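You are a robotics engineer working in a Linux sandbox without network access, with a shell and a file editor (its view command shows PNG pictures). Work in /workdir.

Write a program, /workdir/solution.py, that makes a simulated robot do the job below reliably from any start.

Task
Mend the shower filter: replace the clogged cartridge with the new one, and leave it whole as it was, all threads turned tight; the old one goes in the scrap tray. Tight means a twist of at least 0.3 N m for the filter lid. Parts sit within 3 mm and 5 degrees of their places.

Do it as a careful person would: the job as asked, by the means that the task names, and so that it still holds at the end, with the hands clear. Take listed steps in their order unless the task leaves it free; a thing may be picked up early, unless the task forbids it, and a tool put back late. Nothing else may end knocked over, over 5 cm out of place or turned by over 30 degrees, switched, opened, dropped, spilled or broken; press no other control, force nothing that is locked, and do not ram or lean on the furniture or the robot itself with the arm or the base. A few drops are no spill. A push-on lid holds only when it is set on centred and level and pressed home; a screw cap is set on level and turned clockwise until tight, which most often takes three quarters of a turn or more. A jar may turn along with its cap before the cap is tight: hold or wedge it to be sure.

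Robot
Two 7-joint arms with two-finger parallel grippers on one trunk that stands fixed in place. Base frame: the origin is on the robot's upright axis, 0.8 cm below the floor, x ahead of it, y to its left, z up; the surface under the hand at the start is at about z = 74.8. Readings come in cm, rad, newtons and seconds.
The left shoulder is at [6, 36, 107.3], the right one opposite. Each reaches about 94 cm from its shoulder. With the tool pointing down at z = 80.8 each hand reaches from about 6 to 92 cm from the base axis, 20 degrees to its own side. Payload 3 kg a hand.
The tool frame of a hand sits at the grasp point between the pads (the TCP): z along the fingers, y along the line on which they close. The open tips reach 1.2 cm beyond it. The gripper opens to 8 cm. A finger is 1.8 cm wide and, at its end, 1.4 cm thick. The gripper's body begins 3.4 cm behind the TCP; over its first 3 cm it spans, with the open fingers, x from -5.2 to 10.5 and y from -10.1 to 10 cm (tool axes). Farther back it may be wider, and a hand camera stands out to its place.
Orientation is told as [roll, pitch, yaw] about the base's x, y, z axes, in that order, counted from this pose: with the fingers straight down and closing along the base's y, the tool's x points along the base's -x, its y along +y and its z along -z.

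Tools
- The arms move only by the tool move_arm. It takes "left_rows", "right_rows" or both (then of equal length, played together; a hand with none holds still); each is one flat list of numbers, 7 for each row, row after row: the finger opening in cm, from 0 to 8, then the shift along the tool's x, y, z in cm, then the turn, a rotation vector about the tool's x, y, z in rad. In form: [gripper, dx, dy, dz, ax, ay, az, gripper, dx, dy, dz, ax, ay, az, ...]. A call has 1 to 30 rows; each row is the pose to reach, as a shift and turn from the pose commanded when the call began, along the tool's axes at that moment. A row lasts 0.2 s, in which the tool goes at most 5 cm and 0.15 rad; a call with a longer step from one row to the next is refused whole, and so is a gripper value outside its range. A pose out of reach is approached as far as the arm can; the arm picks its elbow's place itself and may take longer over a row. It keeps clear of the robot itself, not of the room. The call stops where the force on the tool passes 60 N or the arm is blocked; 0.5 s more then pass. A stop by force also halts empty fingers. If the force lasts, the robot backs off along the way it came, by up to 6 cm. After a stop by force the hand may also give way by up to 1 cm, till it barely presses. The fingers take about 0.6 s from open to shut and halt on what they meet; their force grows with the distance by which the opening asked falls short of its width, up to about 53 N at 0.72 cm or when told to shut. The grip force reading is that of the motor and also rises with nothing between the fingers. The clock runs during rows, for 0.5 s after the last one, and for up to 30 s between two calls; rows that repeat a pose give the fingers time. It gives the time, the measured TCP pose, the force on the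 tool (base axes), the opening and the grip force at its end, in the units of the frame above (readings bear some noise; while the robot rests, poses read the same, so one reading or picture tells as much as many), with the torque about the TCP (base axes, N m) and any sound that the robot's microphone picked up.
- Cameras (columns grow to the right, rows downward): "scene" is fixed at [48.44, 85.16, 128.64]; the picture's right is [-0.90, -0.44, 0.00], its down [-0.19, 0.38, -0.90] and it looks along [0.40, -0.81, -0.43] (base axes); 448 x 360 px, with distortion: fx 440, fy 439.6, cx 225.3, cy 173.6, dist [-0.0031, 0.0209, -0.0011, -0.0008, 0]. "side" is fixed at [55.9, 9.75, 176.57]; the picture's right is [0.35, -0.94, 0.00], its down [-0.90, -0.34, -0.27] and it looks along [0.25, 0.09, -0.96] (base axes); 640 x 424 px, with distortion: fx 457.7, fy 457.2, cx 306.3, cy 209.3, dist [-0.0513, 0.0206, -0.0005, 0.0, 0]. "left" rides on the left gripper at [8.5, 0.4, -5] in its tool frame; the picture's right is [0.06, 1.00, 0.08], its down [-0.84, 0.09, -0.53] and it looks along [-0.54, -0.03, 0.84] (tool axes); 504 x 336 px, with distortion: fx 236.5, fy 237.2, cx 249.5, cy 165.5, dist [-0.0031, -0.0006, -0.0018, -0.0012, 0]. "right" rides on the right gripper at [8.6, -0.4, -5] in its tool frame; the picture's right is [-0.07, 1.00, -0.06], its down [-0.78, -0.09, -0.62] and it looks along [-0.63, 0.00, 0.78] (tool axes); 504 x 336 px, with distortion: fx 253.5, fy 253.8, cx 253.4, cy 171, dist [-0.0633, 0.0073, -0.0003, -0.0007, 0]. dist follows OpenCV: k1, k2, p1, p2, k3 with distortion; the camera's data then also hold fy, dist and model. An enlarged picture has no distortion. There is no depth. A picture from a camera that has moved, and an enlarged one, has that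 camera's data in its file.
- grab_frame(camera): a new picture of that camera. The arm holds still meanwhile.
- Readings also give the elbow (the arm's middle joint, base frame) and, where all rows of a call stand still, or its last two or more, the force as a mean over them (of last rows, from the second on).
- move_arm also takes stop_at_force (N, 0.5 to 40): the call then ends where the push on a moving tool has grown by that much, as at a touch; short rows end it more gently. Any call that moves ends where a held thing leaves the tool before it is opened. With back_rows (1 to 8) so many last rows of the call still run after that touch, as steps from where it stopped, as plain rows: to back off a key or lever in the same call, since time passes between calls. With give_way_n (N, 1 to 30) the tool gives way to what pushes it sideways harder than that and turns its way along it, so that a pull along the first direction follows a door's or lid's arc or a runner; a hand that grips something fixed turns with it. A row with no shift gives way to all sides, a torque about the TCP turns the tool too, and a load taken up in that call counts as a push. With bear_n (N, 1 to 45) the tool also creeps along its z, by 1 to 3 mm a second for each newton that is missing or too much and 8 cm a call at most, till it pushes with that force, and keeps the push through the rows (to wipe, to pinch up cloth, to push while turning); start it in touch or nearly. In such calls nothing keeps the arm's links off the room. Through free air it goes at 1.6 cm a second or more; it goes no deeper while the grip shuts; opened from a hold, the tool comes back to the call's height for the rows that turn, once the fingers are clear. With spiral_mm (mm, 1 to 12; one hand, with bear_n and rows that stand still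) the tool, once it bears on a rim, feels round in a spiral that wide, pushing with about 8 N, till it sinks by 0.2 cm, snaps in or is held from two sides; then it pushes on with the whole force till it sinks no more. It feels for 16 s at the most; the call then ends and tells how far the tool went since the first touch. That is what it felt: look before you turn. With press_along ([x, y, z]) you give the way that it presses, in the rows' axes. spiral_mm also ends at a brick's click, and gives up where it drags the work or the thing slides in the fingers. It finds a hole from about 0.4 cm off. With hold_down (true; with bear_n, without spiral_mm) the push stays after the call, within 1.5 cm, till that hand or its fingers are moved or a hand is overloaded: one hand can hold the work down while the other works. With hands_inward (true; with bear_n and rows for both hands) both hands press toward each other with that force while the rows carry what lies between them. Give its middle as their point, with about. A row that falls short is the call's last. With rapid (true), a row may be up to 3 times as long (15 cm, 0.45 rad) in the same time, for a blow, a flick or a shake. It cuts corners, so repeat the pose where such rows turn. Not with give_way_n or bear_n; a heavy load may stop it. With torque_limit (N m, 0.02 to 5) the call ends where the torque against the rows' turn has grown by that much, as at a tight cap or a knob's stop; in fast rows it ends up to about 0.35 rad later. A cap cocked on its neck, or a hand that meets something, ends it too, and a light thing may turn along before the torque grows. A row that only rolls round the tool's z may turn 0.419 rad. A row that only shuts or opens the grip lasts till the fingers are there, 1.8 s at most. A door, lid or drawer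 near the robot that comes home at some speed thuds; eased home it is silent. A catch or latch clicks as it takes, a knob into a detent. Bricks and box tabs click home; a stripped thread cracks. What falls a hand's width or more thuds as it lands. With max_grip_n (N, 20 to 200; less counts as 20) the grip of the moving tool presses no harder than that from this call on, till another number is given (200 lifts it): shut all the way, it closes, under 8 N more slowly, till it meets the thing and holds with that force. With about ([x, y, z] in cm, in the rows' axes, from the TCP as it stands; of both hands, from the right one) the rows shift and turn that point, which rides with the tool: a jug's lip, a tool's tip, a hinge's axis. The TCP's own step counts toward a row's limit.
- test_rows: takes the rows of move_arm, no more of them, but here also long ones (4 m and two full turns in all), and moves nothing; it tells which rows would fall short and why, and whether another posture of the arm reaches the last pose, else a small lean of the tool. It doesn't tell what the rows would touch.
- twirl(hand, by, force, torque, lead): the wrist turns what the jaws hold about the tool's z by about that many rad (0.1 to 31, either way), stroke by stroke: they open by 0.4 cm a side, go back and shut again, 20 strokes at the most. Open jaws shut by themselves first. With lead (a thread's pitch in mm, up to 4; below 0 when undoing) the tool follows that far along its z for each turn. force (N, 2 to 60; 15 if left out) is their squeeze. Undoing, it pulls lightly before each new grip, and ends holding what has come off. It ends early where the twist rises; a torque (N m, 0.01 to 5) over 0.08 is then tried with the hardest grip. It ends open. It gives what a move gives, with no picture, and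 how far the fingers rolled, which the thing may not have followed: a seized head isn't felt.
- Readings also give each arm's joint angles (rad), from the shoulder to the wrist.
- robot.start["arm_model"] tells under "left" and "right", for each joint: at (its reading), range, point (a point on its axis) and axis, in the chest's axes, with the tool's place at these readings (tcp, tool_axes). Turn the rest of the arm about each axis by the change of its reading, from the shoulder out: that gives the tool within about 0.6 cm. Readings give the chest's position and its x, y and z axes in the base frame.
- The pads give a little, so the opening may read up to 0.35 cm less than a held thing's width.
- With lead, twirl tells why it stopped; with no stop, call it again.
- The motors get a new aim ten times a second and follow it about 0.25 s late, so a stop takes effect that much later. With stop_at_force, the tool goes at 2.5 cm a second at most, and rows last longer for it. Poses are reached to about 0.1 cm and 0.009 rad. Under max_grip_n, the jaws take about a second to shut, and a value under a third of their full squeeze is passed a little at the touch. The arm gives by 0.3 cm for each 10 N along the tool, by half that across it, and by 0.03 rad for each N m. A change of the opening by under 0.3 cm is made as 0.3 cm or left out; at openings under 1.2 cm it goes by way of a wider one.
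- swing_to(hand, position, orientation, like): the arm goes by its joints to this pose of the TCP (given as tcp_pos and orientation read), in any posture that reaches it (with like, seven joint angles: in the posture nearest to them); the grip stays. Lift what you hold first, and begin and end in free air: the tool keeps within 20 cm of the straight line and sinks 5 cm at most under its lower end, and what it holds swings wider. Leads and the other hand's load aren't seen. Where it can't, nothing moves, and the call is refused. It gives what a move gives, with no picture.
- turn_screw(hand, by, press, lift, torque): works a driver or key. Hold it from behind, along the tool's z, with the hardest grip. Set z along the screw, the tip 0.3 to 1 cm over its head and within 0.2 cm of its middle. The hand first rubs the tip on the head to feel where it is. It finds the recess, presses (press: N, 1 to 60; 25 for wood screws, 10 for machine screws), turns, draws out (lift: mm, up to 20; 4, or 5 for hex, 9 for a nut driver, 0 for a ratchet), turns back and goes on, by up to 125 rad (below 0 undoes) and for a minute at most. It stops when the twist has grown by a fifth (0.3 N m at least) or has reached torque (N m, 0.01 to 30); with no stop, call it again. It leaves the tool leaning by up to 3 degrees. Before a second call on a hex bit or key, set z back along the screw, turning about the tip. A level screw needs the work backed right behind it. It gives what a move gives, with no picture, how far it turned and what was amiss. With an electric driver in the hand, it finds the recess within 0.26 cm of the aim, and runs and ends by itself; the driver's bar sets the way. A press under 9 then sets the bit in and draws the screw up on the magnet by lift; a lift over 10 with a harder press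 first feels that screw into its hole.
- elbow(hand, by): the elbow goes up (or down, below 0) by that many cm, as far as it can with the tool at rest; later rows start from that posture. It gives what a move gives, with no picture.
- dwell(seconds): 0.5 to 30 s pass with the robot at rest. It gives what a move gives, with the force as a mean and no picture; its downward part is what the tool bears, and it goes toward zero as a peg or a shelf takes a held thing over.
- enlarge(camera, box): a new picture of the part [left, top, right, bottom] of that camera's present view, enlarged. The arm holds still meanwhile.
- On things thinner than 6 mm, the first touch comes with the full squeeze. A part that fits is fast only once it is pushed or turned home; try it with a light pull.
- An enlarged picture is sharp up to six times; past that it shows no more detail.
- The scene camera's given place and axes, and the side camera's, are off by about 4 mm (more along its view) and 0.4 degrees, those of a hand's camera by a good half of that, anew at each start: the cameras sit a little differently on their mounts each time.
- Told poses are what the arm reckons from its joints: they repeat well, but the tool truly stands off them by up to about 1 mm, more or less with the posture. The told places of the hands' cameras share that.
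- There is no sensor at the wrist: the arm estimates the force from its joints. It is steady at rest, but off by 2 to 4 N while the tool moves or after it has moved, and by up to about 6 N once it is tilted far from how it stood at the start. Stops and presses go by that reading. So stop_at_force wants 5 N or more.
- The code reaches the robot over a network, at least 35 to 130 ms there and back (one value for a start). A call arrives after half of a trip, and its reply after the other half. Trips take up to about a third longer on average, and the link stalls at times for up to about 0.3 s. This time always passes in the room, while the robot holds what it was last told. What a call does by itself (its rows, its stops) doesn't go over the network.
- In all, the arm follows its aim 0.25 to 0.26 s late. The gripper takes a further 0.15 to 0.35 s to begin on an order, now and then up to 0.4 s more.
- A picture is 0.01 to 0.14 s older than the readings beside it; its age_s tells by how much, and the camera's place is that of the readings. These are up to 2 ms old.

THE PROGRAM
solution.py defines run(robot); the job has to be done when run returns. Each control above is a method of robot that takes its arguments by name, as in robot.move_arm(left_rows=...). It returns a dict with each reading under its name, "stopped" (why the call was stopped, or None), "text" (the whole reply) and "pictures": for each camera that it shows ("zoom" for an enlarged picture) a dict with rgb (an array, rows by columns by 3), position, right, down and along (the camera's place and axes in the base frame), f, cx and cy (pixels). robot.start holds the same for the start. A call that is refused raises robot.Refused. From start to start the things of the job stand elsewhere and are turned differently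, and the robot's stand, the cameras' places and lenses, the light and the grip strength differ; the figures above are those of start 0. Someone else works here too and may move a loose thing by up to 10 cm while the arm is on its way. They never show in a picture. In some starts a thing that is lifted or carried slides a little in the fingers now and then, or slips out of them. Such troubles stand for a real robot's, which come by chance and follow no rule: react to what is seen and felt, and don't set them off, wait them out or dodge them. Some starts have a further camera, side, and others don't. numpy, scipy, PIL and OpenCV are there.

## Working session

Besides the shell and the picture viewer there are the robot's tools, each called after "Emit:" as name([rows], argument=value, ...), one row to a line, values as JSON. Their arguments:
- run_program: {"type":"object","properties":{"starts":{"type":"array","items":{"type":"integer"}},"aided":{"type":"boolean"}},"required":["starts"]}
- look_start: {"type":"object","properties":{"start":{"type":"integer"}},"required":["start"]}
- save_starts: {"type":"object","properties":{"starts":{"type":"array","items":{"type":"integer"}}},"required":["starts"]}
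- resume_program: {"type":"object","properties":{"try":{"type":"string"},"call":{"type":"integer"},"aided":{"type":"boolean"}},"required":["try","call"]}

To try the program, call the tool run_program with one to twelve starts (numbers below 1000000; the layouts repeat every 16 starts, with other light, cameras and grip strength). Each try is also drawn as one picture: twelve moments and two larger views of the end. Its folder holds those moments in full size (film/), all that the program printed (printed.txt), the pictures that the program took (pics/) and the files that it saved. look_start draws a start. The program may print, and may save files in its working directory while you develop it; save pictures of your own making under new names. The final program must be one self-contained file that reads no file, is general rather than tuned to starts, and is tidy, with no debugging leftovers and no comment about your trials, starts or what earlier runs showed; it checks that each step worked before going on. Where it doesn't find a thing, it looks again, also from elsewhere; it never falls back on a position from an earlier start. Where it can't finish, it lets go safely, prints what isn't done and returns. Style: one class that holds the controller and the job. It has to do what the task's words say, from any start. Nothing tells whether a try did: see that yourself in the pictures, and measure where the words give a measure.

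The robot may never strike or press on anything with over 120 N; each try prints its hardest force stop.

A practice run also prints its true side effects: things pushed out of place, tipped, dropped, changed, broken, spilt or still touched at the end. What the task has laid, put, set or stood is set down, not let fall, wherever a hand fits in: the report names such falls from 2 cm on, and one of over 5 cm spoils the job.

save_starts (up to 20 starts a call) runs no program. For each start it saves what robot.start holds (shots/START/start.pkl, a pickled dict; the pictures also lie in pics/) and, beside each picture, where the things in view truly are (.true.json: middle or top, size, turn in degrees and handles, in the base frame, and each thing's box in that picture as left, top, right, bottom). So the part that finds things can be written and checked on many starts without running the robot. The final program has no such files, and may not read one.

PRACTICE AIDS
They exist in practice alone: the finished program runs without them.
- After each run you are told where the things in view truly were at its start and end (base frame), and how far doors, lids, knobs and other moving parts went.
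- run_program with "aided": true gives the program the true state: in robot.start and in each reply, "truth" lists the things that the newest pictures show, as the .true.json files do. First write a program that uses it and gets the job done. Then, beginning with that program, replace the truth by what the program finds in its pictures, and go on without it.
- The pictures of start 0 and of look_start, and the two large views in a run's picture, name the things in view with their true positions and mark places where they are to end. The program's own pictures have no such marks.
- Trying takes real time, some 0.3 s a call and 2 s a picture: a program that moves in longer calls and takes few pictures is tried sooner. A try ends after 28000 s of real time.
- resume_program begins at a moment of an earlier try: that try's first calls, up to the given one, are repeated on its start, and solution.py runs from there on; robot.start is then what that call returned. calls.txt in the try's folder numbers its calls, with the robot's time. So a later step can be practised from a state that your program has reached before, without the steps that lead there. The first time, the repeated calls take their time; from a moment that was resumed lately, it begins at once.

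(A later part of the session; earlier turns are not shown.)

```bash
cd /workdir && ls && wc -l src/* && cat build.sh
```

```text
__pycache__
build.sh
cand.py
cast.py
devtail.py
e1.py
e10.py
e11.py
e12.py
e13.py
e14.py
e15.py
e2.py
e3.py
e4.py
e5.py
e6.py
e7.py
e8.py
e9.py
ed.py
exp_head.py
final.py
flanks.pkl
hook_cling.py
hook_drop.py
hook_peel.py
hook_work.py
joint1.py
joint2.py
lf.sh
lg.sh
lib.py
mk.sh
mont.py
mounts1.pkl
mounts2.pkl
off.py
oracle.py
ortho.py
pairs.py
pics
pp.sh
pv.py
pz.py
replay.py
runs
shots
show.py
slip.py
sm.sh
solution.py
src
src_023
src_040
start0
t1.py
t10.py
t11.py
t2.py
t29.py
t3.py
t4.py
t5.py
t6.py
t7.py
t8.py
t9.py
tints.pkl
tintstat.py
tl.py
v
vis.py
why.sh
  112 src/a_head.py
  170 src/b_vision.py
  154 src/c_finding.py
  146 src/d_motion.py
  260 src/e_handling.py
  227 src/f_twohands.py
  126 src/g_job.py
 1195 total
#!/bin/bash
cd /workdir; cat src/*.py > final.py
if [ "$1" = final ]; then cp final.py solution.py; else cat final.py devtail.py $1 > solution.py; fi
python3 -m py_compile solution.py && wc -l final.py
```

```bash
cd /workdir && cat src/a_head.py src/b_*.py
```

```text
"""Mends a shower filter: lid off, old cartridge into the tray, new one in, lid on tight.

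Lengths are in cm, angles in rad. A thing's pose is [foot (3), axis (3), size, lift], where lift
tells how far a lid or cartridge on the housing stands above its seat. A tool's pose is
[TCP (3), yaw, bank, lean]; with a lean above zero the fingers point along the yaw.
"""
from contextlib import suppress
from itertools import product
from operator import itemgetter
from types import SimpleNamespace

import cv2
import numpy as np
from scipy.linalg import null_space
from scipy.spatial.transform import Rotation

UP = np.array([0.0, 0.0, 1.0])
QUARTER = np.pi / 2
FIRST, SECOND = itemgetter(0), itemgetter(1)

# The robot.
SIDE = {'right': -1, 'left': 1}
SHOULDER = np.array([6.0, 36.0, 107.3])
WRIST, REACH = 21.5, 77.0  # from the TCP back to the wrist, and from there to the shoulder
ROLL = 2.4  # how far the wrist rolls either way from the middle of its range
OPEN, TIP, PAD_GIVE = 8.0, 1.2, 0.03
HAND_OUTLINE = np.array([
    *product([-0.9, 0.9], [-4.7, 4.7], [TIP]),  # fingertips
    *product([0], [-6, 6], [-1.5]),  # knuckles
    *product([-2.4, 0, 2.4], np.linspace(-10, 10, 9), [-3.4, -8]),  # palm
    *product([-5.2], [-3, 0, 3], [-4.6, -8]),  # back of the hand
    *product([6.6, 10.6], [-2.2, 2.2], [-3.4, -6.6]),  # camera
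    *product([-4.5, 4.5], [-4, 0, 4], [-12, -16, -20, -24])])  # wrist
MOUNT_DOUBT = np.array([[0.25], [0.005]])  # how far a camera may be shifted and turned on its hand
ARM_DOUBT = 0.06  # how far a hand may be from where its arm reckons
REST = (62, 31, 0)  # x, y and yaw of the left hand; the right one mirrors it
VANTAGES = [(59, 17, 0), (58, 42, 0.3), (70, 16, -0.4), (48, 24, 0.5)]

# The room. Heights count from the table, whose own height is felt.
TABLE = 74.8
BOARD, TRAY_FLOOR, TRAY_RIM, TRAY_RADIUS = 1.2, 1.6, 4.4, 8.0
TRAVEL_HEIGHT, SURVEY_HEIGHT = 22.0, 31.0
CLEARANCE = 1.6  # under a load
SEARCH_X, SEARCH_Y = (48, 97), (-66, 72)

# The filter at size 1. The housing goes by four names, after what it carries.
STATES = ['filter', 'clogged', 'housing', 'loaded', 'filter']
NAMES = {'lid': 'lid', 'old': 'old cartridge', 'new': 'new cartridge', 'filter': 'filter',
         'clogged': 'housing', 'housing': 'housing', 'loaded': 'housing'}
CARRIES = {'filter': 'lid', 'clogged': 'old', 'loaded': 'new'}
SEAT = {'lid': 6.9, 'old': 0.85, 'new': 0.85}
LIFTS = {'filter': [1], 'clogged': range(1, 8), 'loaded': range(1, 8)}  # where the part may stick
RIM, BODY_WIDTH = 8.1, 5.75
THREAD, LEAD = 1.0, 0.048  # the lid's whole travel, and its travel for each radian
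BLUE, BROWN, PALE, PLAIN = range(4)

# A shape has walls (radius, from, to, tint, view), rings (radius, height, view of the near half,
# and of the far one if it ever shows) and faces (radius, height, tint, view).
BELOW, ANY, ABOVE = -1, 0, 1  # from where a feature is in view
LID = ([(3.03, 0, 4.0, BLUE, ANY), (0.59, 4.7, 5.8, PLAIN, ABOVE)],
       [(3.02, 0, ANY, BELOW), (2.7, 0, BELOW, BELOW), (2.97, 3.63, ABOVE), (2.92, 4.25, ANY, ABOVE),
        (0.54, 5.83, ABOVE, ABOVE)],
       [(2.2, 4.4, BLUE, ABOVE), (1.0, 0, BLUE, BELOW)])
BODY = ([(2.92, 0.2, 6.9, PALE, ANY)], [(2.91, 0.2, ANY, BELOW)], [(1.5, 0, PALE, BELOW)])
NECK = ([], [(2.91, 6.9, ANY), (2.42, RIM, ABOVE)], [])
MOUTH = ([], [(2.91, 6.9, ANY), (2.42, RIM, ABOVE, ABOVE)], [(1.4, RIM, PLAIN, ABOVE)])
OLD_HEAD, NEW_HEAD = (([(2.25, 8.8, 9.4, cap, ANY), (2.16, 7.3, 8.8, pleats, ANY)],
                       [(2.25, 8.8, ANY), (2.08, 9.6, ANY, ABOVE), (0.61, 9.6, ABOVE, ABOVE)],
                       [(1.4, 9.6, cap, ABOVE)]) for cap, pleats in ((PLAIN, BROWN), (BLUE, PALE)))
OLD_FOOT, NEW_FOOT = (([(2.25, 0.2, 0.8, cap, ANY), (2.16, 0.8, 7.3, pleats, ANY)],
                       [(2.14, 0.8, ANY), (2.24, 0.18, ANY, BELOW), (0.61, 0, BELOW, BELOW)],
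                       [(1.4, 0, cap, BELOW)]) for cap, pleats in ((PLAIN, BROWN), (BLUE, PALE)))
KINDS = {name: SimpleNamespace(fixed=fixed, lifted=lifted, radius=radius, height=height, grip=grip, wall=wall)
         for name, fixed, lifted, radius, height, grip, wall in [
             ('lid', [LID], [], 3.03, 5.8, 3.1, 4.2),
             ('old', [OLD_FOOT, OLD_HEAD], [], 2.25, 9.6, 8.0, 9.4),
             ('new', [NEW_FOOT, NEW_HEAD], [], 2.25, 9.6, 8.0, 9.4),
             ('filter', [BODY], [LID], 3.03, 12.8, 10.1, 11.1),
             ('clogged', [BODY, NECK], [OLD_HEAD], 2.9, 10.45, 7.4, RIM),
             ('loaded', [BODY, NECK], [NEW_HEAD], 2.9, 10.45, 7.4, RIM),
             ('housing', [BODY, MOUTH], [], 2.9, RIM, 6.6, 6.9),
             ('flank', [BODY, NECK], [], 2.9, RIM, 6.6, 6.9)]}  # what shows of it under a load

# Matching scores, forces (N) and twists (N m).
FAINT, LIKELY, SURE, CLEAR = 0.14, 0.19, 0.27, 0.33
ENOUGH = {'lid': CLEAR, 'old': 0.22, 'new': 0.22}  # to take a thing as found, where that is not SURE
TOUCH, PUSH, PRESS = 7, 24, 40
LOOSE, SNUG, TIGHT = 0.3, 0.5, 0.8
SWING = 0.45  # half a stroke of the twisting hand while the other one holds the housing
STROKES, ATTEMPTS = 34, 12


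class FilterMender:
    """The controller and the job. A step that goes wrong raises RuntimeError and is tried again."""

    def __init__(self, robot):
        self.robot = robot
        self.reading = robot.start
        self.jaws = dict.fromkeys(SIDE, OPEN)
        self.mounts = {}  # the shift and turn of each hand's camera from what is told
        self.random = np.random.default_rng(0)
        self.samples = {kind: self.sample(kind) for kind in KINDS}
        self.table = TABLE
        self.size, self.size_doubt = 0.96, 0.04
        self.stage = 0  # index into STATES of what the housing was when this step began
        self.body = 'filter'  # what it is now
        self.things = {}  # poses of what is neither held nor in the tray
        self.bare = []  # places where the table itself has been felt
        self.load = None
        self.tray = self.home = self.bench = None
        self.loosened = self.spun = False  # how far the undoing of the lid has got

    # ---------------------------------------------------------------- matching shapes to pictures

    @staticmethod
    def sample(kind):
        """Outline points and tinted points as (radius, height, angle, view, sort, lifted).

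        Angles of -1 and 1 are the limbs as the camera sees them, and 0 faces the camera.
        """
        edges, tints = [], []
        for shape in KINDS[kind].fixed + KINDS[kind].lifted:
            walls, rings, faces = shape
            lifted = shape in KINDS[kind].lifted
            base = SEAT[CARRIES[kind]] if lifted else 0
            for radius, low, high, tint, view in walls:
                heights = np.linspace(low, high, int(np.ceil((high - low) * 1.5)) + 2)[1:-1] + base
                edges += product([radius], heights, [-1, 1], [view], [1], [lifted])
                heights = np.linspace(low, high, 5)[1:-1] + base
                tints += product([radius], heights, [-0.55, 0, 0.55], [view], [tint], [lifted])
            for radius, height, *views in rings:
                for half, view in enumerate(views):
                    angles = np.linspace(-1, 1, (19 if radius > 1 else 7) + 6 * half)[1::2] + 2 * half
                    edges += product([radius], [height + base], (angles + 2) % 4 - 2, [view], [0], [lifted])
            for radius, height, tint, view in faces:
                tints += product([radius], [height + base], np.arange(-2, 2, 0.5), [view], [tint], [lifted])
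        return np.array(edges, np.float32), np.array(tints, np.float32)

    def look(self, hand):
        """Takes a picture and works out its maps of edge directions and of tints."""
        picture = self.robot.grab_frame(camera=hand)['pictures'][hand]
        lens = np.array([[picture['f'], 0, picture['cx']],
                         [0, picture.get('fy', picture['f']), picture['cy']], [0, 0, 1]])
        distortion = np.array(picture.get('dist', [0] * 5), float)
        rgb = cv2.undistort(np.asarray(picture['rgb']), lens, distortion).astype(np.float32)
        edges = []
        level = cv2.GaussianBlur(rgb.mean(2), (0, 0), 8)[..., None] + 25
        for blur, crest in ((2.2, 1), (0.9, 5)):
            smooth = cv2.GaussianBlur(rgb, (0, 0), blur)
            across, down = (cv2.Sobel(smooth, -1, *way) * blur / 8 / level for way in ((1, 0), (0, 1)))
            power = (across ** 2 + down ** 2).sum(2) + 1e-9
            doubled = np.dstack([(across ** 2 - down ** 2).sum(2), 2 * (across * down).sum(2)])
            power = cv2.dilate(power, np.ones((crest, crest)))
            edges.append(doubled / (power + 0.03 * np.sqrt(power))[..., None])
        shift, turn = self.mounts.get(hand, np.zeros((2, 3))) @ self.axes(self.pose(hand)).T
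        place = picture['position'] + shift
        matrix = lens @ Rotation.from_rotvec(turn).apply([picture['right'], picture['down'], picture['along']])
        return SimpleNamespace(rgb=smooth, edges=edges, tints=self.tints(smooth),
                               place=place.astype(np.float32), matrix=matrix.astype(np.float32))

    @staticmethod
    def tints(rgb):
        """How well each pixel goes with each tint."""
        def ramp(value, none, full):
            return np.clip((value - none) / (full - none), 0, 1)

        red, green, blue = cv2.split(rgb)
        cool, ruddy = (blue - red) / (blue + red + 10), (red - green) / (red + green + 10)
        light = rgb.mean(2) / np.median(rgb.mean(2))
        plain = ramp(cool, 0.22, 0.08) * ramp(ruddy, 0.75, 0.55)
        brown = plain * ramp(light, 0.62, 0.47) * ramp(cool, -0.1, -0.25) * ramp(cool + ruddy, -0.02, -0.1)
        pale = plain * ramp(light, 0.12, 0.25) * ramp(cool, -0.48, -0.32) * ramp(ruddy, 0.26, 0.17)
        return np.dstack([ramp(cool, 0.02, 0.18), brown, pale, plain])

    @staticmethod
    def project(view, points, poses):
        """Pixels, outline directions and visibility of a shape's points, one row for each pose."""
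        radius, height, angle, side, sort, lifted = points.T
        axis = poses[:, 3:6] / np.linalg.norm(poses[:, 3:6], axis=1, keepdims=True)
        sight = view.place - poses[:, :3]
        above = (sight * axis).sum(1, keepdims=True)
        front = sight - above * axis
        distance = np.linalg.norm(front, axis=1, keepdims=True) + 1e-6
        front /= distance
        radius = radius * poses[:, 6:7]
        height = (height + lifted * np.maximum(poses[:, 7:8], -0.3)) * poses[:, 6:7]
        limb = np.arccos(np.minimum(radius / distance, 1))
        turn = np.clip(angle, -1, 1) * limb + (angle - np.clip(angle, -1, 1)) * (np.pi - limb)
        cos, sin = np.cos(turn), np.sin(turn)
        foot, axis, front, flank = ((v @ view.matrix.T).T[:, :, None]
                                    for v in (-sight, axis, front, np.cross(axis, front)))
        ray = foot + height * axis + radius * (cos * front + sin * flank)
        x, y = ray[:2] / np.maximum(ray[2], 0.5)
        tangent = np.where(sort > 0, axis, cos * flank - sin * front)
        rows, columns = view.rgb.shape[:2]
        seen = (side * (above - height) >= 0) & (x > 0) & (y > 0) & (x < columns - 1) & (y < rows - 1)
        return x, y, tangent[0] - x * tangent[2], tangent[1] - y * tangent[2], seen

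    def score(self, views, kind, poses, fine):
        """How well each pose agrees with the pictures' edges and tints."""
        poses = np.atleast_2d(poses).astype(np.float32)
        outline, tinted = self.samples[kind]
        wanted, total = tinted[:, 4].astype(int), 0
        for view in views:
            x, y, dx, dy, seen = self.project(view, outline, poses)
            edge = cv2.remap(view.edges[fine], x, y, cv2.INTER_LINEAR)
            along = (edge[..., 0] * (dy * dy - dx * dx) - 2 * edge[..., 1] * dx * dy) / (dx * dx + dy * dy + 1e-9)
            least = (outline[:, 3] == ANY).sum() * (0.8 if fine else 1.2)
            edges = (along * seen).sum(1) / np.maximum(seen.sum(1), least)
            x, y, _, _, seen = self.project(view, tinted, poses)
            wrong = (1 - cv2.remap(view.tints, x, y, cv2.INTER_LINEAR)[:, np.arange(len(wanted)), wanted]) * seen
            shares = [wrong[:, wanted == tint].sum(1) / np.maximum(seen[:, wanted == tint].sum(1), 8)
                      for tint in set(wanted)]
            total += edges * (0.3 + 0.7 * np.prod(1 - np.square(shares), axis=0))
        return total / len(views)

    def search(self, views, kind, pose, freedoms, effort=1):
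        """The shares of the freedoms (a set for each view) that make the pose agree best."""
        count = len(freedoms[0])
        mean, spread = np.zeros(count), np.eye(count)
        for turn in range(18 * effort):
            tries = np.clip(self.random.multivariate_normal(mean, spread, 150 * effort if turn > 1 else 1000), -3, 3)
            merit = sum(self.score([view], kind, pose + tries @ ways, turn >= 5) for view, ways in zip(views, freedoms))
            best = tries[np.argsort(0.002 * (tries ** 2).sum(1) - merit)[:20 * effort]]
            spread = 0.2 * spread + 0.8 * (best - mean).T @ (best - mean) / len(best)
            mean = best.mean(0)
        return mean, float(np.median(merit)) / len(views)

    def fit(self, views, kind, pose, shifts, turns=(), lift=0.3):
        """The best pose near the given one, and its score; shifts, turns and lift tell how near."""
        freedoms = [np.r_[shift, np.zeros(5)] for shift in shifts]
        for turn in turns:
            sway = np.cross(turn, pose[3:6])
            freedoms.append(np.r_[-sway * KINDS[kind].grip * self.size, sway, 0, 0])
        freedoms += [np.eye(8)[6] * self.size_doubt, np.eye(8)[7] * lift * (kind in CARRIES)]
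        freedoms = np.array([way for way in freedoms if way.any()])
        pose = np.r_[pose[:6], self.size, pose[7]]
        fits = []
        for ways in (freedoms, 0.3 * freedoms):  # a wide search alone may settle on a neighbouring edge
            shares, score = self.search(views, kind, pose, [ways] * len(views))
            fits.append((pose + shares @ ways, score))
        pose, score = max(fits, key=SECOND)
        return np.r_[pose[:3], pose[3:6] / np.linalg.norm(pose[3:6]), pose[6], max(pose[7], 0)], score

    @staticmethod
    def postures(kind, heading):
        """The ways in which a thing rests on a flat top, as its axis and the height of its middle."""
        flat = np.array([np.cos(heading), np.sin(heading), 0])
        postures = [(UP, KINDS[kind].height / 2), (flat, KINDS[kind].radius)]
        return postures + [(0.5426 * flat - 0.84 * UP, 2.68)] * (kind == 'lid')  # on its stub and shoulder

    def rests(self, kind, pose):
        """The poses near that one in which a thing rests flat on the table, the board or the tray."""
        half = KINDS[kind].height / 2
        middle = self.along(pose, half)
        levels = [0] if any(np.linalg.norm(middle[:2] - spot) < 3.5 for spot in self.bare) else [0, BOARD, TRAY_FLOOR]
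        rests = []
        for (axis, height), level in product(self.postures(kind, np.arctan2(pose[4], pose[3])), levels):
            drop = middle[2] - self.table - level - height * self.size
            if abs(drop) < 1.5 and (self.upright(pose) if axis is UP else axis @ pose[3:6] > np.cos(0.3)):
                for lift in {pose[7], max(pose[7] + drop, 0) if kind in CARRIES and abs(drop) > 0.5 else pose[7]}:
                    rests.append((abs(drop), np.r_[middle - drop * UP - axis * half * self.size, axis, pose[6], lift]))
        return rests

    def fit_resting(self, views, kind, pose, doubt):
        """Fits a thing at rest: flat on what bears it, unless the pictures clearly say otherwise."""
        shifts = np.diag([doubt, doubt, 0.4])
        free, score = self.fit(views, kind, pose, shifts, 0.08 * null_space([pose[3:6]]).T)
        fits = [(score - (0.22 / len(views) if self.rests(kind, free) else 0.08), free, score)]
        for drop, start in self.rests(kind, pose) or self.rests(kind, free):
            flat, score = self.fit(views, kind, start, shifts * [1, 1, 0.15], [0.08 * UP])
            fits.append((score - 0.07 * np.sqrt(drop), flat, score))
        return max(fits, key=FIRST)[1:]

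    @staticmethod
    def upright(pose):
        return pose[5] > np.cos(0.12)

    def along(self, pose, height):
        """The point of a thing's axis at that height over its foot."""
        return pose[:3] + pose[3:6] * height * self.size
```

```bash
cd /workdir && cat src/c_*.py src/d_*.py
```

```text
    # ---------------------------------------------------------------- finding things

    def guesses(self, kind, spots):
        """Batches of poses in which a thing may have come to rest with its middle over these spots."""
        shape = KINDS[kind]
        postures = [(UP, shape.height / 2 + level) for level in (-BOARD / 3, 2 * BOARD / 3)]
        for heading in np.arange(0, np.pi if kind in ('old', 'new') else 2 * np.pi, np.pi / 12):
            postures += self.postures(kind, heading)[1:]
        for axis, height in postures:
            foot = (self.table + BOARD / 3) * UP + (height * UP - axis * shape.height / 2) * self.size
            yield np.pad(spots, ((0, 0), (0, 6))) + np.r_[foot, axis, self.size, 0]
        if kind in SEAT and self.body != 'filter':
            perch = self.along(self.things[self.body], KINDS[self.body].height - 1)
            poses = np.r_[perch, UP, self.size, 0] + self.random.normal(size=(3000, 8)) * [1, 1, 1, 0.25, 0.25, 0, 0, 0]
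            poses[:, 3:6] /= np.linalg.norm(poses[:, 3:6], axis=1, keepdims=True)
            yield poses

    def candidates(self, views, kind, spots):
        """The likeliest poses of a thing, apart from where other things are, as (score, kind, pose)."""
        batches = list(self.guesses(kind, np.array(list(spots), float)))
        batches += [batches[0] + lift * np.eye(8)[7] for lift in LIFTS.get(kind, ())]
        poses = np.vstack(batches)
        scores = np.concatenate([self.score(views, kind, batch, False) for batch in batches])
        scores[poses[:, 5] < 1] *= 0.8
        middles = poses[:, :3] + poses[:, 3:6] * KINDS[kind].height / 2 * self.size
        low = middles[:, 2] < self.table + RIM
        for other, pose in self.things.items():
            for height in np.linspace(2, KINDS[other].height - 2, 4):
                scores[low & (np.hypot(*(middles - self.along(pose, height)).T[:2]) < 3.5)] = -1
        for _ in range(6):
            best = np.argmax(scores)
            pose, score = self.fit_resting(views, kind, poses[best], 0.6)
            yield score * (1 if self.upright(pose) else 0.9) * (1 if low[best] and kind != 'housing' else 0.8), kind, pose
            alike = poses[:, 3:6] @ poses[best, 3:6] > 0.7
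            scores[alike & (np.linalg.norm(middles - middles[best], axis=1) < 2.5)] = -1

    def inspect(self, place, kinds):
        """The kind and pose that agree best with views of a place from two sides, after their score."""
        views = [self.overlook(place, side) for side in (-1, 1)]
        spots = place + np.array(list(product(np.arange(-4, 4.1, 0.5), repeat=2)))
        score, kind, pose = max((found for kind in kinds for found in self.candidates(views, kind, spots)), key=FIRST)
        if kind in CARRIES and self.fit_resting(views, CARRIES[kind], pose, 0.6)[1] > score:
            score = 0  # the part on its own
        return score, kind, pose

    def find(self, kinds, surveys):
        """Finds one thing that is of one of these kinds and notes its pose; gives the kind."""
        seen, visited, best = [], [], (0, None, None)
        for view, kind in product(surveys, kinds):
            seen += self.candidates([view], kind, product(range(*SEARCH_X), view.place[1] + np.arange(-32, 33)))
        for score, kind, pose in sorted(seen, key=FIRST, reverse=True):
            if score < FAINT or best[0] > CLEAR or len(visited) == 4:
                break
            place = self.along(pose, KINDS[kind].height / 2)[:2]
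            if all(np.linalg.norm(place - other) > 3 for other in visited):
                visited.append(place)
                best = max(best, self.inspect(place, kinds), key=FIRST)
        score, kind, pose = best
        if score < ENOUGH.get(kind, SURE):
            return None
        self.things[kind] = pose
        return kind

    def find_tray(self, views):
        """Finds the red tray, and makes sure of it from close by."""
        for view in views:
            rough = self.red_box(view)
            close = None if rough is None else self.red_box(self.overlook(rough))
            if close is not None:
                self.tray = close
                return 'tray'
        return None

    def red_box(self, view):
        """The middle of a red patch of the tray's size that lies wholly in the picture."""
        cell = 0.25
        x, y = np.meshgrid(np.arange(*SEARCH_X, cell), np.arange(*SEARCH_Y, cell))
        level = np.full_like(x, self.table + (BOARD + TRAY_RIM) / 2)
        ray = ((np.dstack([x, y, level]) - view.place) @ view.matrix.T).astype(np.float32)
        plan = cv2.remap(view.rgb, ray[..., :2] / np.maximum(ray[..., 2:], 0.5), None, cv2.INTER_LINEAR)
        redness = (plan[..., 0] - plan[..., 1]) / (plan[..., 0] + plan[..., 1] + 10)
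        seen = cv2.erode(plan.any(2).astype(np.uint8), np.ones((5, 5))) > 0
        for excess in (0.15, 0.2, 0.11, 0.26):
            red = (redness > np.median(redness[seen]) + excess).astype(np.uint8)
            red = cv2.morphologyEx(red, cv2.MORPH_OPEN, np.ones((5, 5)))
            for patch in cv2.findContours(red, cv2.RETR_EXTERNAL, cv2.CHAIN_APPROX_NONE)[0]:
                middle, sides, _ = cv2.minAreaRect(patch)
                short, long = np.sort(sides) * cell
                whole = seen[patch[:, 0, 1], patch[:, 0, 0]].all()
                if whole and 7 < short < 15 and 11 < long < 19 and cv2.contourArea(patch) > 0.6 * np.prod(sides):
                    return np.array(middle) * cell + (SEARCH_X[0], SEARCH_Y[0])
        return None

    def take_stock(self):
        """Finds the housing, the loose parts and the tray, looking from elsewhere if need be."""
        surveys = []

        def seek(name, finder):
            for index, vantage in enumerate(VANTAGES):
                if index == len(surveys):
                    if index:
                        self.let_go()
                    for hand in SIDE:
                        self.rest(hand, vantage)
                    surveys.append([self.look(hand) for hand in SIDE])
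                found = finder(surveys[index])
                if found:
                    return found
            raise RuntimeError(f'the {name} is not to be seen')

        self.things = {}
        states = STATES[self.stage:self.stage + 2] if self.mounts else ['filter']
        self.body = seek('housing', lambda views: self.find(states, views))
        if self.body != 'filter':
            seek('lid', lambda views: self.find(['lid'], views))
        if self.stage <= 2 and self.body != 'loaded':
            seek('new cartridge', lambda views: self.find(['new'], views))
        if self.stage == 1 and self.body == 'housing':
            seek('old cartridge', lambda views: self.find(['old'], views))
        if self.stage <= 1:
            seek('tray', self.find_tray)

    def confirm(self, hand, kind, close=False):
        """Looks whether a thing is still about where it was, and notes its pose."""
        doubt, least = (0.35, LIKELY) if close else (0.6, SURE)
        pose, score = self.fit_resting([self.look(hand)], kind, self.things[kind], doubt)
        if score < least:
            raise RuntimeError(f'the {NAMES[kind]} is not where it was')
        self.things[kind] = pose
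        return pose

    def calibrate(self):
        """Works out how each camera truly sits, and the filter's size, from three views by each hand."""
        self.mounts, pose = {}, self.things['filter']
        views, freedoms = [], []
        of_filter = np.diag([0.4, 0.4, 0.05, 0, 0, 0, 0.008, 0.2])[[0, 1, 2, 6, 7]]
        for (index, hand), (turn, lean) in product(enumerate(SIDE), [(-1.2, 0), (1.2, 0), (0.8, 0.7)]):
            yaw = self.mid_yaw(hand, pose) + SIDE[hand] * turn
            place = self.along(pose, 12) - 6 * np.r_[np.cos(yaw), np.sin(yaw), 0] if lean else self.along(pose, 16.3)
            self.travel(hand, np.r_[place, yaw, 0, lean])
            views.append(self.look(hand))
            axes, ways = self.axes(self.pose(hand)).T, np.zeros((2, 2, 3, 8))
            ways[index, 0, :, :3] = -axes
            ways[index, 1, :, :6] = np.c_[np.cross(pose[:3] - views[-1].place, axes), np.cross(UP, axes)]
            of_arm = SIDE[hand] * ARM_DOUBT * np.eye(8)[:2]
            freedoms.append(np.r_[(ways * MOUNT_DOUBT[..., None]).reshape(-1, 8), of_arm, of_filter])
        shares, _ = max((self.search(views, 'filter', pose, freedoms, effort=3) for _ in range(2)), key=SECOND)
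        for view, ways in zip(views, freedoms):
            if self.fit([view], 'filter', pose + shares @ ways, 0.1 * np.eye(3))[1] < SURE:
                raise RuntimeError('the views of the filter do not agree')
        self.mounts = dict(zip(SIDE, shares[:12].reshape(2, 2, 3) * MOUNT_DOUBT))
        self.things['filter'] = pose + shares[-5:] @ of_filter
        self.size = self.things['filter'][6]

    # ---------------------------------------------------------------- moving the arms

    @staticmethod
    def axes(tool):
        """The tool's x, y and z as columns."""
        return Rotation.from_euler('ZXY', tool[3:] * [1, 1, -1]).as_matrix() * [-1, 1, -1]

    @staticmethod
    def from_shoulder(hand, place):
        return place - (SHOULDER * [1, SIDE[hand], 1])[:len(place)]

    def bearing(self, hand, place):
        ahead, aside = self.from_shoulder(hand, place[:2])
        return np.arctan2(aside, ahead)

    def mid_yaw(self, hand, place):
        """The yaw in the middle of the wrist's range."""
        return self.bearing(hand, place) - 0.8 * SIDE[hand]

    def unwrap(self, hand, place, yaw):
        middle = self.mid_yaw(hand, place)
        return middle + (yaw - middle + np.pi) % (2 * np.pi) - np.pi

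    def yaws(self, hand, place, wish):
        """Yaws within the wrist's range, the nearest to the wish first."""
        middle = self.mid_yaw(hand, place)
        options = np.clip(wish + 0.3 * np.arange(-16, 17), middle - ROLL, middle + ROLL)
        return sorted(set(options), key=lambda yaw: abs(yaw - wish))

    def reaches(self, hand, tool):
        wrist = tool[:3] - WRIST * self.axes(tool)[:, 2]
        return np.linalg.norm(self.from_shoulder(hand, wrist)) < REACH

    def pose(self, hand):
        place = np.array(self.reading[hand + '_tcp_pos'], float)
        yaw, bank, pitch = Rotation.from_euler('xyz', self.reading[hand + '_orientation']).as_euler('ZXY')
        return np.r_[place, self.unwrap(hand, place, yaw), bank, -pitch]

    @staticmethod
    def raised(tool, by):
        return tool + by * np.eye(6)[2]

    def send(self, hand, rows, **options):
        """Plays rows of shifts and turns with the jaws as they are; tells why the arm stopped."""
        rows = [float(value) for row in rows for value in (self.jaws[hand], *row)]
        self.reading = self.robot.move_arm(**{hand + '_rows': rows}, **options)
        load, stopped = self.load, self.reading['stopped']
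        if load and load.hand == hand:
            if 'left the tool' in (stopped or '') or self.reading[hand + '_opening'] < load.width - 1.5:
                self.load = None
                raise RuntimeError(f'the {NAMES[load.kind]} has slipped out')
        return stopped

    def follow(self, hand, stops, pace=4.0, turn=0.1, **options):
        """Goes through these tool poses, at most pace and turn a row; tells why it stopped short."""
        stops = list(stops)
        for _ in range(12):
            here = last = self.pose(hand)
            inverse, rows = self.axes(here).T, []
            while stops and len(rows) < 24:
                gap = stops[0] - last
                count = np.ceil(max(np.linalg.norm(gap[:3]) / pace, np.abs(gap[3:]).sum() / turn))
                last = stops.pop(0) if count <= 1 else last + gap / count
                rotation = Rotation.from_matrix(inverse @ self.axes(last))
                rows.append(np.r_[inverse @ (last - here)[:3], rotation.as_rotvec()])
            stopped = self.send(hand, rows, **options)
            if stopped or not stops:
                return stopped
        return 'the arm does not follow'

    def move(self, hand, *stops, pace=4.0):
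        """Goes through tool poses in free air. An arm that was pressing on something needs a second go."""
        for way in (stops, stops[-1:]):
            stopped = self.follow(hand, way, pace)
            if stopped:
                break
            if np.linalg.norm((self.pose(hand) - stops[-1])[:3]) < 1.0:
                return
        raise RuntimeError(f'the {hand} hand fell short: {stopped or "out of reach"}')

    def nudge(self, hand, rise=0.0, yaw=0.0):
        """A small step from the pose last asked for, so that any push on the work stays."""
        return self.follow(hand, [self.pose(hand) + [0, 0, rise, yaw, 0, 0]], 0.4, 0.02)

    def roll(self, hand, yaw, lead=0.0, turn=0.4):
        """Rolls an upright tool to that yaw, rising by lead for each radian anticlockwise."""
        by = yaw - self.pose(hand)[3]
        shares = np.linspace(0, 1, int(abs(by) / turn) + 2)[1:]
        if self.send(hand, np.outer(shares, [0, 0, -by * lead, 0, 0, -by])):
            raise RuntimeError(f'the {hand} hand could not turn: {self.reading["stopped"]}')

    def feel(self, hand, goal, pace=0.3, force=TOUCH):
        """Goes gently toward a pose; tells whether it met something. One stop alone may be noise."""
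        last = None
        for _ in range(8):
            if not self.follow(hand, [goal], pace, stop_at_force=force):
                return False
            here = self.pose(hand)[:3]
            if last is not None and np.linalg.norm(here - last) < 0.2:
                break
            last, pace = here, 0.2
        return True

    def travel(self, hand, goal):
        """Takes an empty hand to a pose over the top of everything, the other one making room."""
        other = 'left' if hand == 'right' else 'right'
        if self.jaws[other] == OPEN:
            self.rest(other)
        self.hop(hand, goal)

    def within_reach(self, hand, tool):
        """The same pose, drawn toward the shoulder if the arm would be stretched there."""
        back = np.r_[self.from_shoulder(hand, tool[:2]) / 200, 0, 0, 0, 0]
        return next(tool - k * back for k in range(200) if self.reaches(hand, tool - k * back))

    def hop(self, hand, goal):
        here = self.pose(hand)
        if np.linalg.norm((goal - here) * [1, 1, 1, 10, 10, 10]) > 0.6:
            high = [self.raised(end, max(self.table + TRAVEL_HEIGHT - end[2], 0)) for end in (here, goal)]
            self.move(hand, *(self.within_reach(hand, tool) for tool in np.linspace(*high, 6)), goal)

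    def rest(self, hand, vantage=REST):
        x, y, yaw = vantage
        self.hop(hand, np.array([x, y * SIDE[hand], self.table + SURVEY_HEIGHT, yaw * SIDE[hand], 0, 0]))

    def overlook(self, place, side=0):
        """A close view of a place from the nearer hand, from behind it or from one side of that."""
        hand = 'left' if place[1] > 0 else 'right'
        yaw = self.bearing(hand, place) + 0.9 * side
        spot = place[:2] - 3 * np.array([np.cos(yaw), np.sin(yaw)])
        with suppress(RuntimeError):  # a view from as near as the arm gets will do
            self.travel(hand, self.within_reach(hand, np.r_[spot, self.table + TRAVEL_HEIGHT, yaw, 0, 0]))
        return self.look(hand)

    def set_jaws(self, hand, opening):
        self.jaws[hand] = opening
        self.send(hand, np.zeros((3, 6)))
        return self.reading[hand + '_opening']

    def grip(self, hand, width):
        """Shuts the jaws on something that is about so wide at size 1."""
        opening = self.set_jaws(hand, 0)
        if abs(opening - width * self.size) > 0.85:
            raise RuntimeError(f'the {hand} hand has no proper grip')
        return opening
```

```bash
cd /workdir && cat src/e_*.py
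```

```text
    # ---------------------------------------------------------------- taking and setting down

    def lowest(self, tool, outline, floor=0.2, skip=None):
        """The least height of the TCP at which these points of the tool clear the table and all things."""
        discs = [(self.tray, TRAY_RADIUS, self.table + TRAY_RIM)]
        for kind, pose in self.things.items():
            radius = KINDS[kind].radius * self.size
            for height in np.linspace(0, KINDS[kind].height + pose[7], 0 if kind == skip else 5):
                point = self.along(pose, height)
                discs.append((point[:2], radius, point[2] + radius * np.hypot(*pose[3:5])))
        points = outline @ self.axes(tool).T
        ground = np.full(len(points), self.table + floor)
        for middle, radius, top in discs:
            over = np.linalg.norm(points[:, :2] + tool[:2] - middle, axis=1) < radius + 1
            ground[over] = np.maximum(ground[over], top + 0.3)
        return (ground - points[:, 2]).max()

    def crowding(self, tool, skip=None):
        """How deep the hand would stick in things at that pose."""
        return max(self.lowest(tool, HAND_OUTLINE, skip=skip) - tool[2], 0)

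    def load_outline(self):
        """Both ends of the held thing in the tool's axes."""
        shape, pose = KINDS[self.load.kind], self.load.pose
        angles = np.arange(12) * np.pi / 6
        ring = np.c_[np.cos(angles), np.sin(angles)] @ null_space([pose[3:6]]).T * shape.radius * self.size
        return np.vstack([ring + self.along(pose, height) for height in (0, shape.wall)])

    @staticmethod
    def grip_height(kind, pose):
        """Where along a thing the fingers go; the palm would meet the rim of an upturned lid."""
        return 1.1 if pose[5] < -0.5 else KINDS[kind].grip

    def best_grip(self, kind, pose, goal, wind_up):
        """The handiest way to take a thing, and whether that hand gets it to the goal."""
        place = self.along(pose, self.grip_height(kind, pose))
        options = []
        for hand in SIDE:
            middle = self.mid_yaw(hand, place)
            if self.upright(pose):
                wish = middle + ROLL if wind_up else self.bearing(hand, place)
                yaws, leans = self.yaws(hand, place, wish), [0, 0.12, 0.24, 0.36, 0.48, 0.6]
            else:  # the camera goes on the side of the thing's head, so that leaning back stands it up
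                wish = self.unwrap(hand, place, np.arctan2(-pose[4], -pose[3]))
                yaws, leans = [np.clip(wish, middle - ROLL - 0.3, middle + ROLL + 0.3)], [0.45, 0.2, 0, -0.3, -0.6]
            for yaw, lean in product(yaws, leans):
                tool = np.r_[place, yaw, 0, lean]
                if self.reaches(hand, tool):
                    serves = self.reaches(hand, np.r_[goal, place[2], self.bearing(hand, goal), 0, lean])
                    cost = (5 * self.crowding(tool, kind) + 6 * abs(lean - leans[0]) - 0.02 * SIDE[hand] * place[1]
                            + (abs(yaw - wish) / 4 + 5 * (not serves) if self.upright(pose) else 8 * abs(yaw - wish)))
                    options.append(SimpleNamespace(cost=cost, hand=hand, tool=tool, pose=pose,
                                                   serves=serves and self.upright(pose)))
        if not options:
            raise RuntimeError(f'the {NAMES[kind]} is out of reach')
        return min(options, key=lambda option: option.cost)

    def take(self, kind, goal, wind_up=False):
        """Grips a loose thing and lifts it; gives the hand, and whether it can go on to the goal."""
        pose = self.things[kind]
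        grip = self.best_grip(kind, pose, goal, wind_up)
        flipped = np.r_[self.along(pose, KINDS[kind].wall), -pose[3:6], pose[6:]]
        if kind in ('old', 'new') and pose[5] < 0.5:  # a cartridge's two ends are alike
            grip = min(grip, self.best_grip(kind, flipped, goal, wind_up), key=lambda option: option.cost)
        elif kind == 'lid' and abs(pose[5]) < 0.5:  # a lid's are told apart only from low down
            self.travel(grip.hand, self.raised(grip.tool, 6))
            views = [self.look(grip.hand)]
            pose, _ = max((self.fit_resting(views, kind, way, 0.5) for way in (pose, flipped)), key=SECOND)
            grip = self.best_grip(kind, pose, goal, wind_up)
        self.things[kind] = grip.pose
        self.close_on(grip.hand, kind, grip.tool, self.grip_height(kind, grip.pose))
        opening = self.grip(grip.hand, 2 * KINDS[kind].radius)
        if self.size_doubt:
            self.size, self.size_doubt = (opening + PAD_GIVE) / (2 * KINDS[kind].radius), 0
        self.bear(grip.hand, kind, self.things.pop(kind))
        self.lift()
        return grip.hand, grip.serves

    def close_on(self, hand, kind, tool, height):
        """Brings the open fingers round a thing at that height, looking at it on the way."""
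        def aim():
            return np.r_[self.along(self.things[kind], height), tool[3:]]

        above = self.raised(aim(), 6)
        self.travel(hand, above)
        self.confirm(hand, kind)
        self.move(hand, self.raised(aim(), 4.5))
        if self.feel(hand, aim(), 0.5) and self.pose(hand)[2] > aim()[2] + 0.8:
            raise RuntimeError(f'the fingers met something over the {NAMES[kind]}')
        if self.upright(self.things[kind]):
            self.confirm(hand, kind, close=True)
        if np.linalg.norm((aim() - self.pose(hand))[:2]) > 0.3:
            self.move(hand, np.r_[aim()[:2], self.pose(hand)[2], tool[3:]])

    def bear(self, hand, kind, pose):
        """Notes that the hand has just shut on a thing that was at that pose."""
        tool = self.pose(hand)
        self.load = SimpleNamespace(hand=hand, kind=kind, width=self.reading[hand + '_opening'], source=tool,
                                    stood=self.upright(pose), pose=None, firm=True)
        self.note_load(pose)
        self.load.pose[[1, 4]] = 0  # the jaws centre it

    def note_load(self, pose):
        tool = self.pose(self.load.hand)
        self.load.pose = np.r_[(pose[:3] - tool[:3]) @ self.axes(tool), pose[3:6] @ self.axes(tool), pose[6:]]

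    def load_pose(self):
        tool, pose = self.pose(self.load.hand), self.load.pose
        return np.r_[tool[:3] + self.axes(tool) @ pose[:3], self.axes(tool) @ pose[3:6], pose[6:]]

    def watch_load(self):
        """Looks whether the load has slid in the fingers, and notes how it sits now."""
        load = self.load
        views, pose = [self.look(load.hand)], self.load_pose()
        ahead, across, down = self.axes(self.pose(load.hand)).T
        steady, steady_score = self.fit(views, load.kind, pose, [0.1 * ahead, 0.05 * across, 0.1 * down], lift=0.1)
        slid, slid_score = self.fit(views, load.kind, pose - 0.6 * np.eye(8)[2],
                                    [0.3 * ahead, 0.05 * across, 0.8 * UP], [0.12 * across], lift=0.1)
        if load.stood and max(steady_score, slid_score) < LIKELY:
            raise RuntimeError(f'the {NAMES[load.kind]} is not to be seen in the hand')
        self.note_load(slid if slid_score > steady_score + 0.04 else steady)
        if load.firm and -load.pose[:3] @ load.pose[3:6] > KINDS[load.kind].wall * self.size + 0.4:
            raise RuntimeError(f'the {NAMES[load.kind]} has slid to the fingertips')
        return views

    def lift(self):
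        self.carry(self.pose(self.load.hand))
        return self.watch_load()

    def carry(self, goal):
        """Takes the load to just over a tool pose, no higher than the things on the way call for."""
        here = self.pose(self.load.hand)
        count = int(max(np.linalg.norm((goal - here)[:2]), np.abs(goal - here)[3:].sum() / 0.09)) + 2
        path = np.linspace(here, goal, count)
        if abs(goal[5] - here[5]) > 0.3:
            path[1:-1] = [self.within_reach(self.load.hand, tool) for tool in path[1:-1]]
        outline = np.vstack([HAND_OUTLINE, self.load_outline()])
        least = np.pad([self.lowest(tool, outline, BOARD) + CLEARANCE for tool in path], 2, 'edge')
        least = np.max([least[k:k + count] for k in range(5)], axis=0)
        path[:, 2] = np.minimum(np.maximum.accumulate(least), np.maximum.accumulate(least[::-1])[::-1])
        self.move(self.load.hand, *path, pace=1.5)

    def stance(self, spot, level):
        """The tool pose that stands the load there (or lays it, if one turn of the hand won't do)."""
        load = self.load
        lean = np.arctan2(-load.pose[3], -load.pose[5])
        least, most, slack = (-1.0, 0.55, 0.45) if load.kind == 'lid' else (-QUARTER, QUARTER, 0.15)
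        lean = np.clip(lean + QUARTER * (lean < least - slack), least, most)  # or the hand meets the table
        options = []
        for yaw in self.yaws(load.hand, spot, self.pose(load.hand)[3] if load.stood else SIDE[load.hand] * QUARTER):
            tool = np.array([0, 0, 0, yaw, 0, lean])
            outline = self.load_outline() @ self.axes(tool).T
            tool[:3] = np.r_[spot - outline[:, :2].mean(0), level - outline[:, 2].min()]
            if self.reaches(load.hand, tool):
                options.append(tool)
        return min(options, key=self.crowding, default=None)

    def spots(self, near):
        """Places on the bare table before the board, the nearest first."""
        spots = np.array(list(product(self.bench + np.arange(-6, 3, 1.5), np.arange(-30, 31, 2))))
        return spots[np.argsort(np.linalg.norm(spots - near, axis=1))]

    def is_free(self, spot):
        angles = np.arange(12) * np.pi / 6
        ring = np.c_[np.cos(angles), np.sin(angles), 0 * angles]
        return self.lowest(np.r_[spot, 0, 0, 0, 0], np.vstack([2 * ring, 5 * ring])) < self.table + 1

    def set_aside(self, near):
        """Sets the load down on the table, as near to that place as there is room."""
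        for spot in filter(self.is_free, self.spots(near)):
            tool = self.stance(spot, self.table)
            if tool is not None and self.crowding(tool) < 0.3:
                return self.set_down(spot, self.table)
        raise RuntimeError(f'there is no room for the {NAMES[self.load.kind]}')

    def bring_over(self, spot, level):
        """Carries the load to just over that place; gives the tool pose at which it will touch down."""
        tool = self.stance(spot, level)
        if tool is None:
            raise RuntimeError(f'the place for the {NAMES[self.load.kind]} is out of reach')
        self.carry(tool)
        return tool

    def set_down(self, spot, level):
        self.bring_over(spot, level)
        self.watch_load()
        tool, hand = self.bring_over(spot, level), self.load.hand
        if not self.feel(hand, self.raised(tool, -2.5)):
            raise RuntimeError(f'the {NAMES[self.load.kind]} does not touch down')
        if self.pose(hand)[2] > tool[2] + 0.6:
            self.watch_load()
            if self.pose(hand)[2] + (self.load_outline() @ self.axes(self.pose(hand))[2]).min() > level + 0.8:
                raise RuntimeError(f'something is in the way under the {NAMES[self.load.kind]}')
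        elif level == self.table:
            self.bare.append(spot)
        self.release(self.load.kind, self.load_pose())

    def release(self, kind, pose):
        """Lets go of what now rests at that pose, sees that it stays there, and rises."""
        hand = self.load.hand
        self.load, self.things[kind] = None, pose
        if self.upright(pose):
            self.open_jaws(hand, kind)
            self.confirm(hand, kind, close=True)
        else:
            self.open_jaws(hand)
        self.move(hand, self.raised(self.pose(hand), 6), pace=1.5)

    def open_jaws(self, hand, kind=None):
        """Opens from a grip, and works the pads loose if they cling; a thing of that kind is watched."""
        width, tool = self.reading[hand + '_opening'], self.pose(hand)

        def dragged():
            pose, score = self.fit([self.look(hand)], kind, self.things[kind], np.diag([0.4, 0.4, 0.1]))
            aside = (pose[:3] - self.pose(hand)[:3]) @ self.axes(tool)[:, 1]
            return score > LIKELY and abs(aside) > (OPEN - width) / 2 - 0.25

        sink, turn, _, rock = np.diag([0, 0, -0.6, 0.15, 0, 0.14])[2:]
        wiggle = [sink, 2 * turn, -2 * turn, rock, -rock] if abs(tool[5]) < 0.4 else [turn, -turn]
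        for way in (-1, 1) * 3:
            if self.set_jaws(hand, OPEN) > OPEN - 0.5 and not (kind and dragged()):
                return
            self.set_jaws(hand, min(width + 0.9, OPEN))
            self.follow(hand, tool + [*wiggle, way * turn], 0.4)
            self.set_jaws(hand, 0)
        self.set_jaws(hand, OPEN)

    def fetch(self, kind, goal, wind_up=False):
        """Gets a thing upright into a hand that reaches the goal, by way of the table if need be."""
        for _ in range(4):
            hand, serves = self.take(kind, goal, wind_up)
            if serves:
                return hand
            stood = self.load.stood
            self.set_aside((self.bench - 3, 0 if stood else 14 * SIDE[hand]))
            if not stood:
                self.take_stock()
            if kind not in self.things:
                break
        raise RuntimeError(f'the {NAMES[kind]} does not stay upright')

    def let_go(self):
        """After a setback: sets down what is still held, opens both hands and takes them clear."""
        load, self.load = self.load, None
        if load and self.set_jaws(load.hand, 0) > 0.5:
            self.load, load.firm, load.width = load, False, self.reading[load.hand + '_opening']
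            try:
                if np.linalg.norm((self.pose(load.hand) - load.source)[:2]) > 1:
                    self.watch_load()
                    self.set_aside(self.pose(load.hand)[:2])
            except RuntimeError as setback:
                print(f'While setting down: {setback}.')
            self.load, tool = None, self.pose(load.hand)
            if self.jaws[load.hand] == 0 and self.set_jaws(load.hand, 0) > 0.5:
                self.feel(load.hand, self.raised(tool, self.table + TIP + 1 - tool[2]), 0.5)
        for hand in SIDE:
            if self.jaws[hand] != OPEN:
                self.open_jaws(hand)
            self.rest(hand)
```

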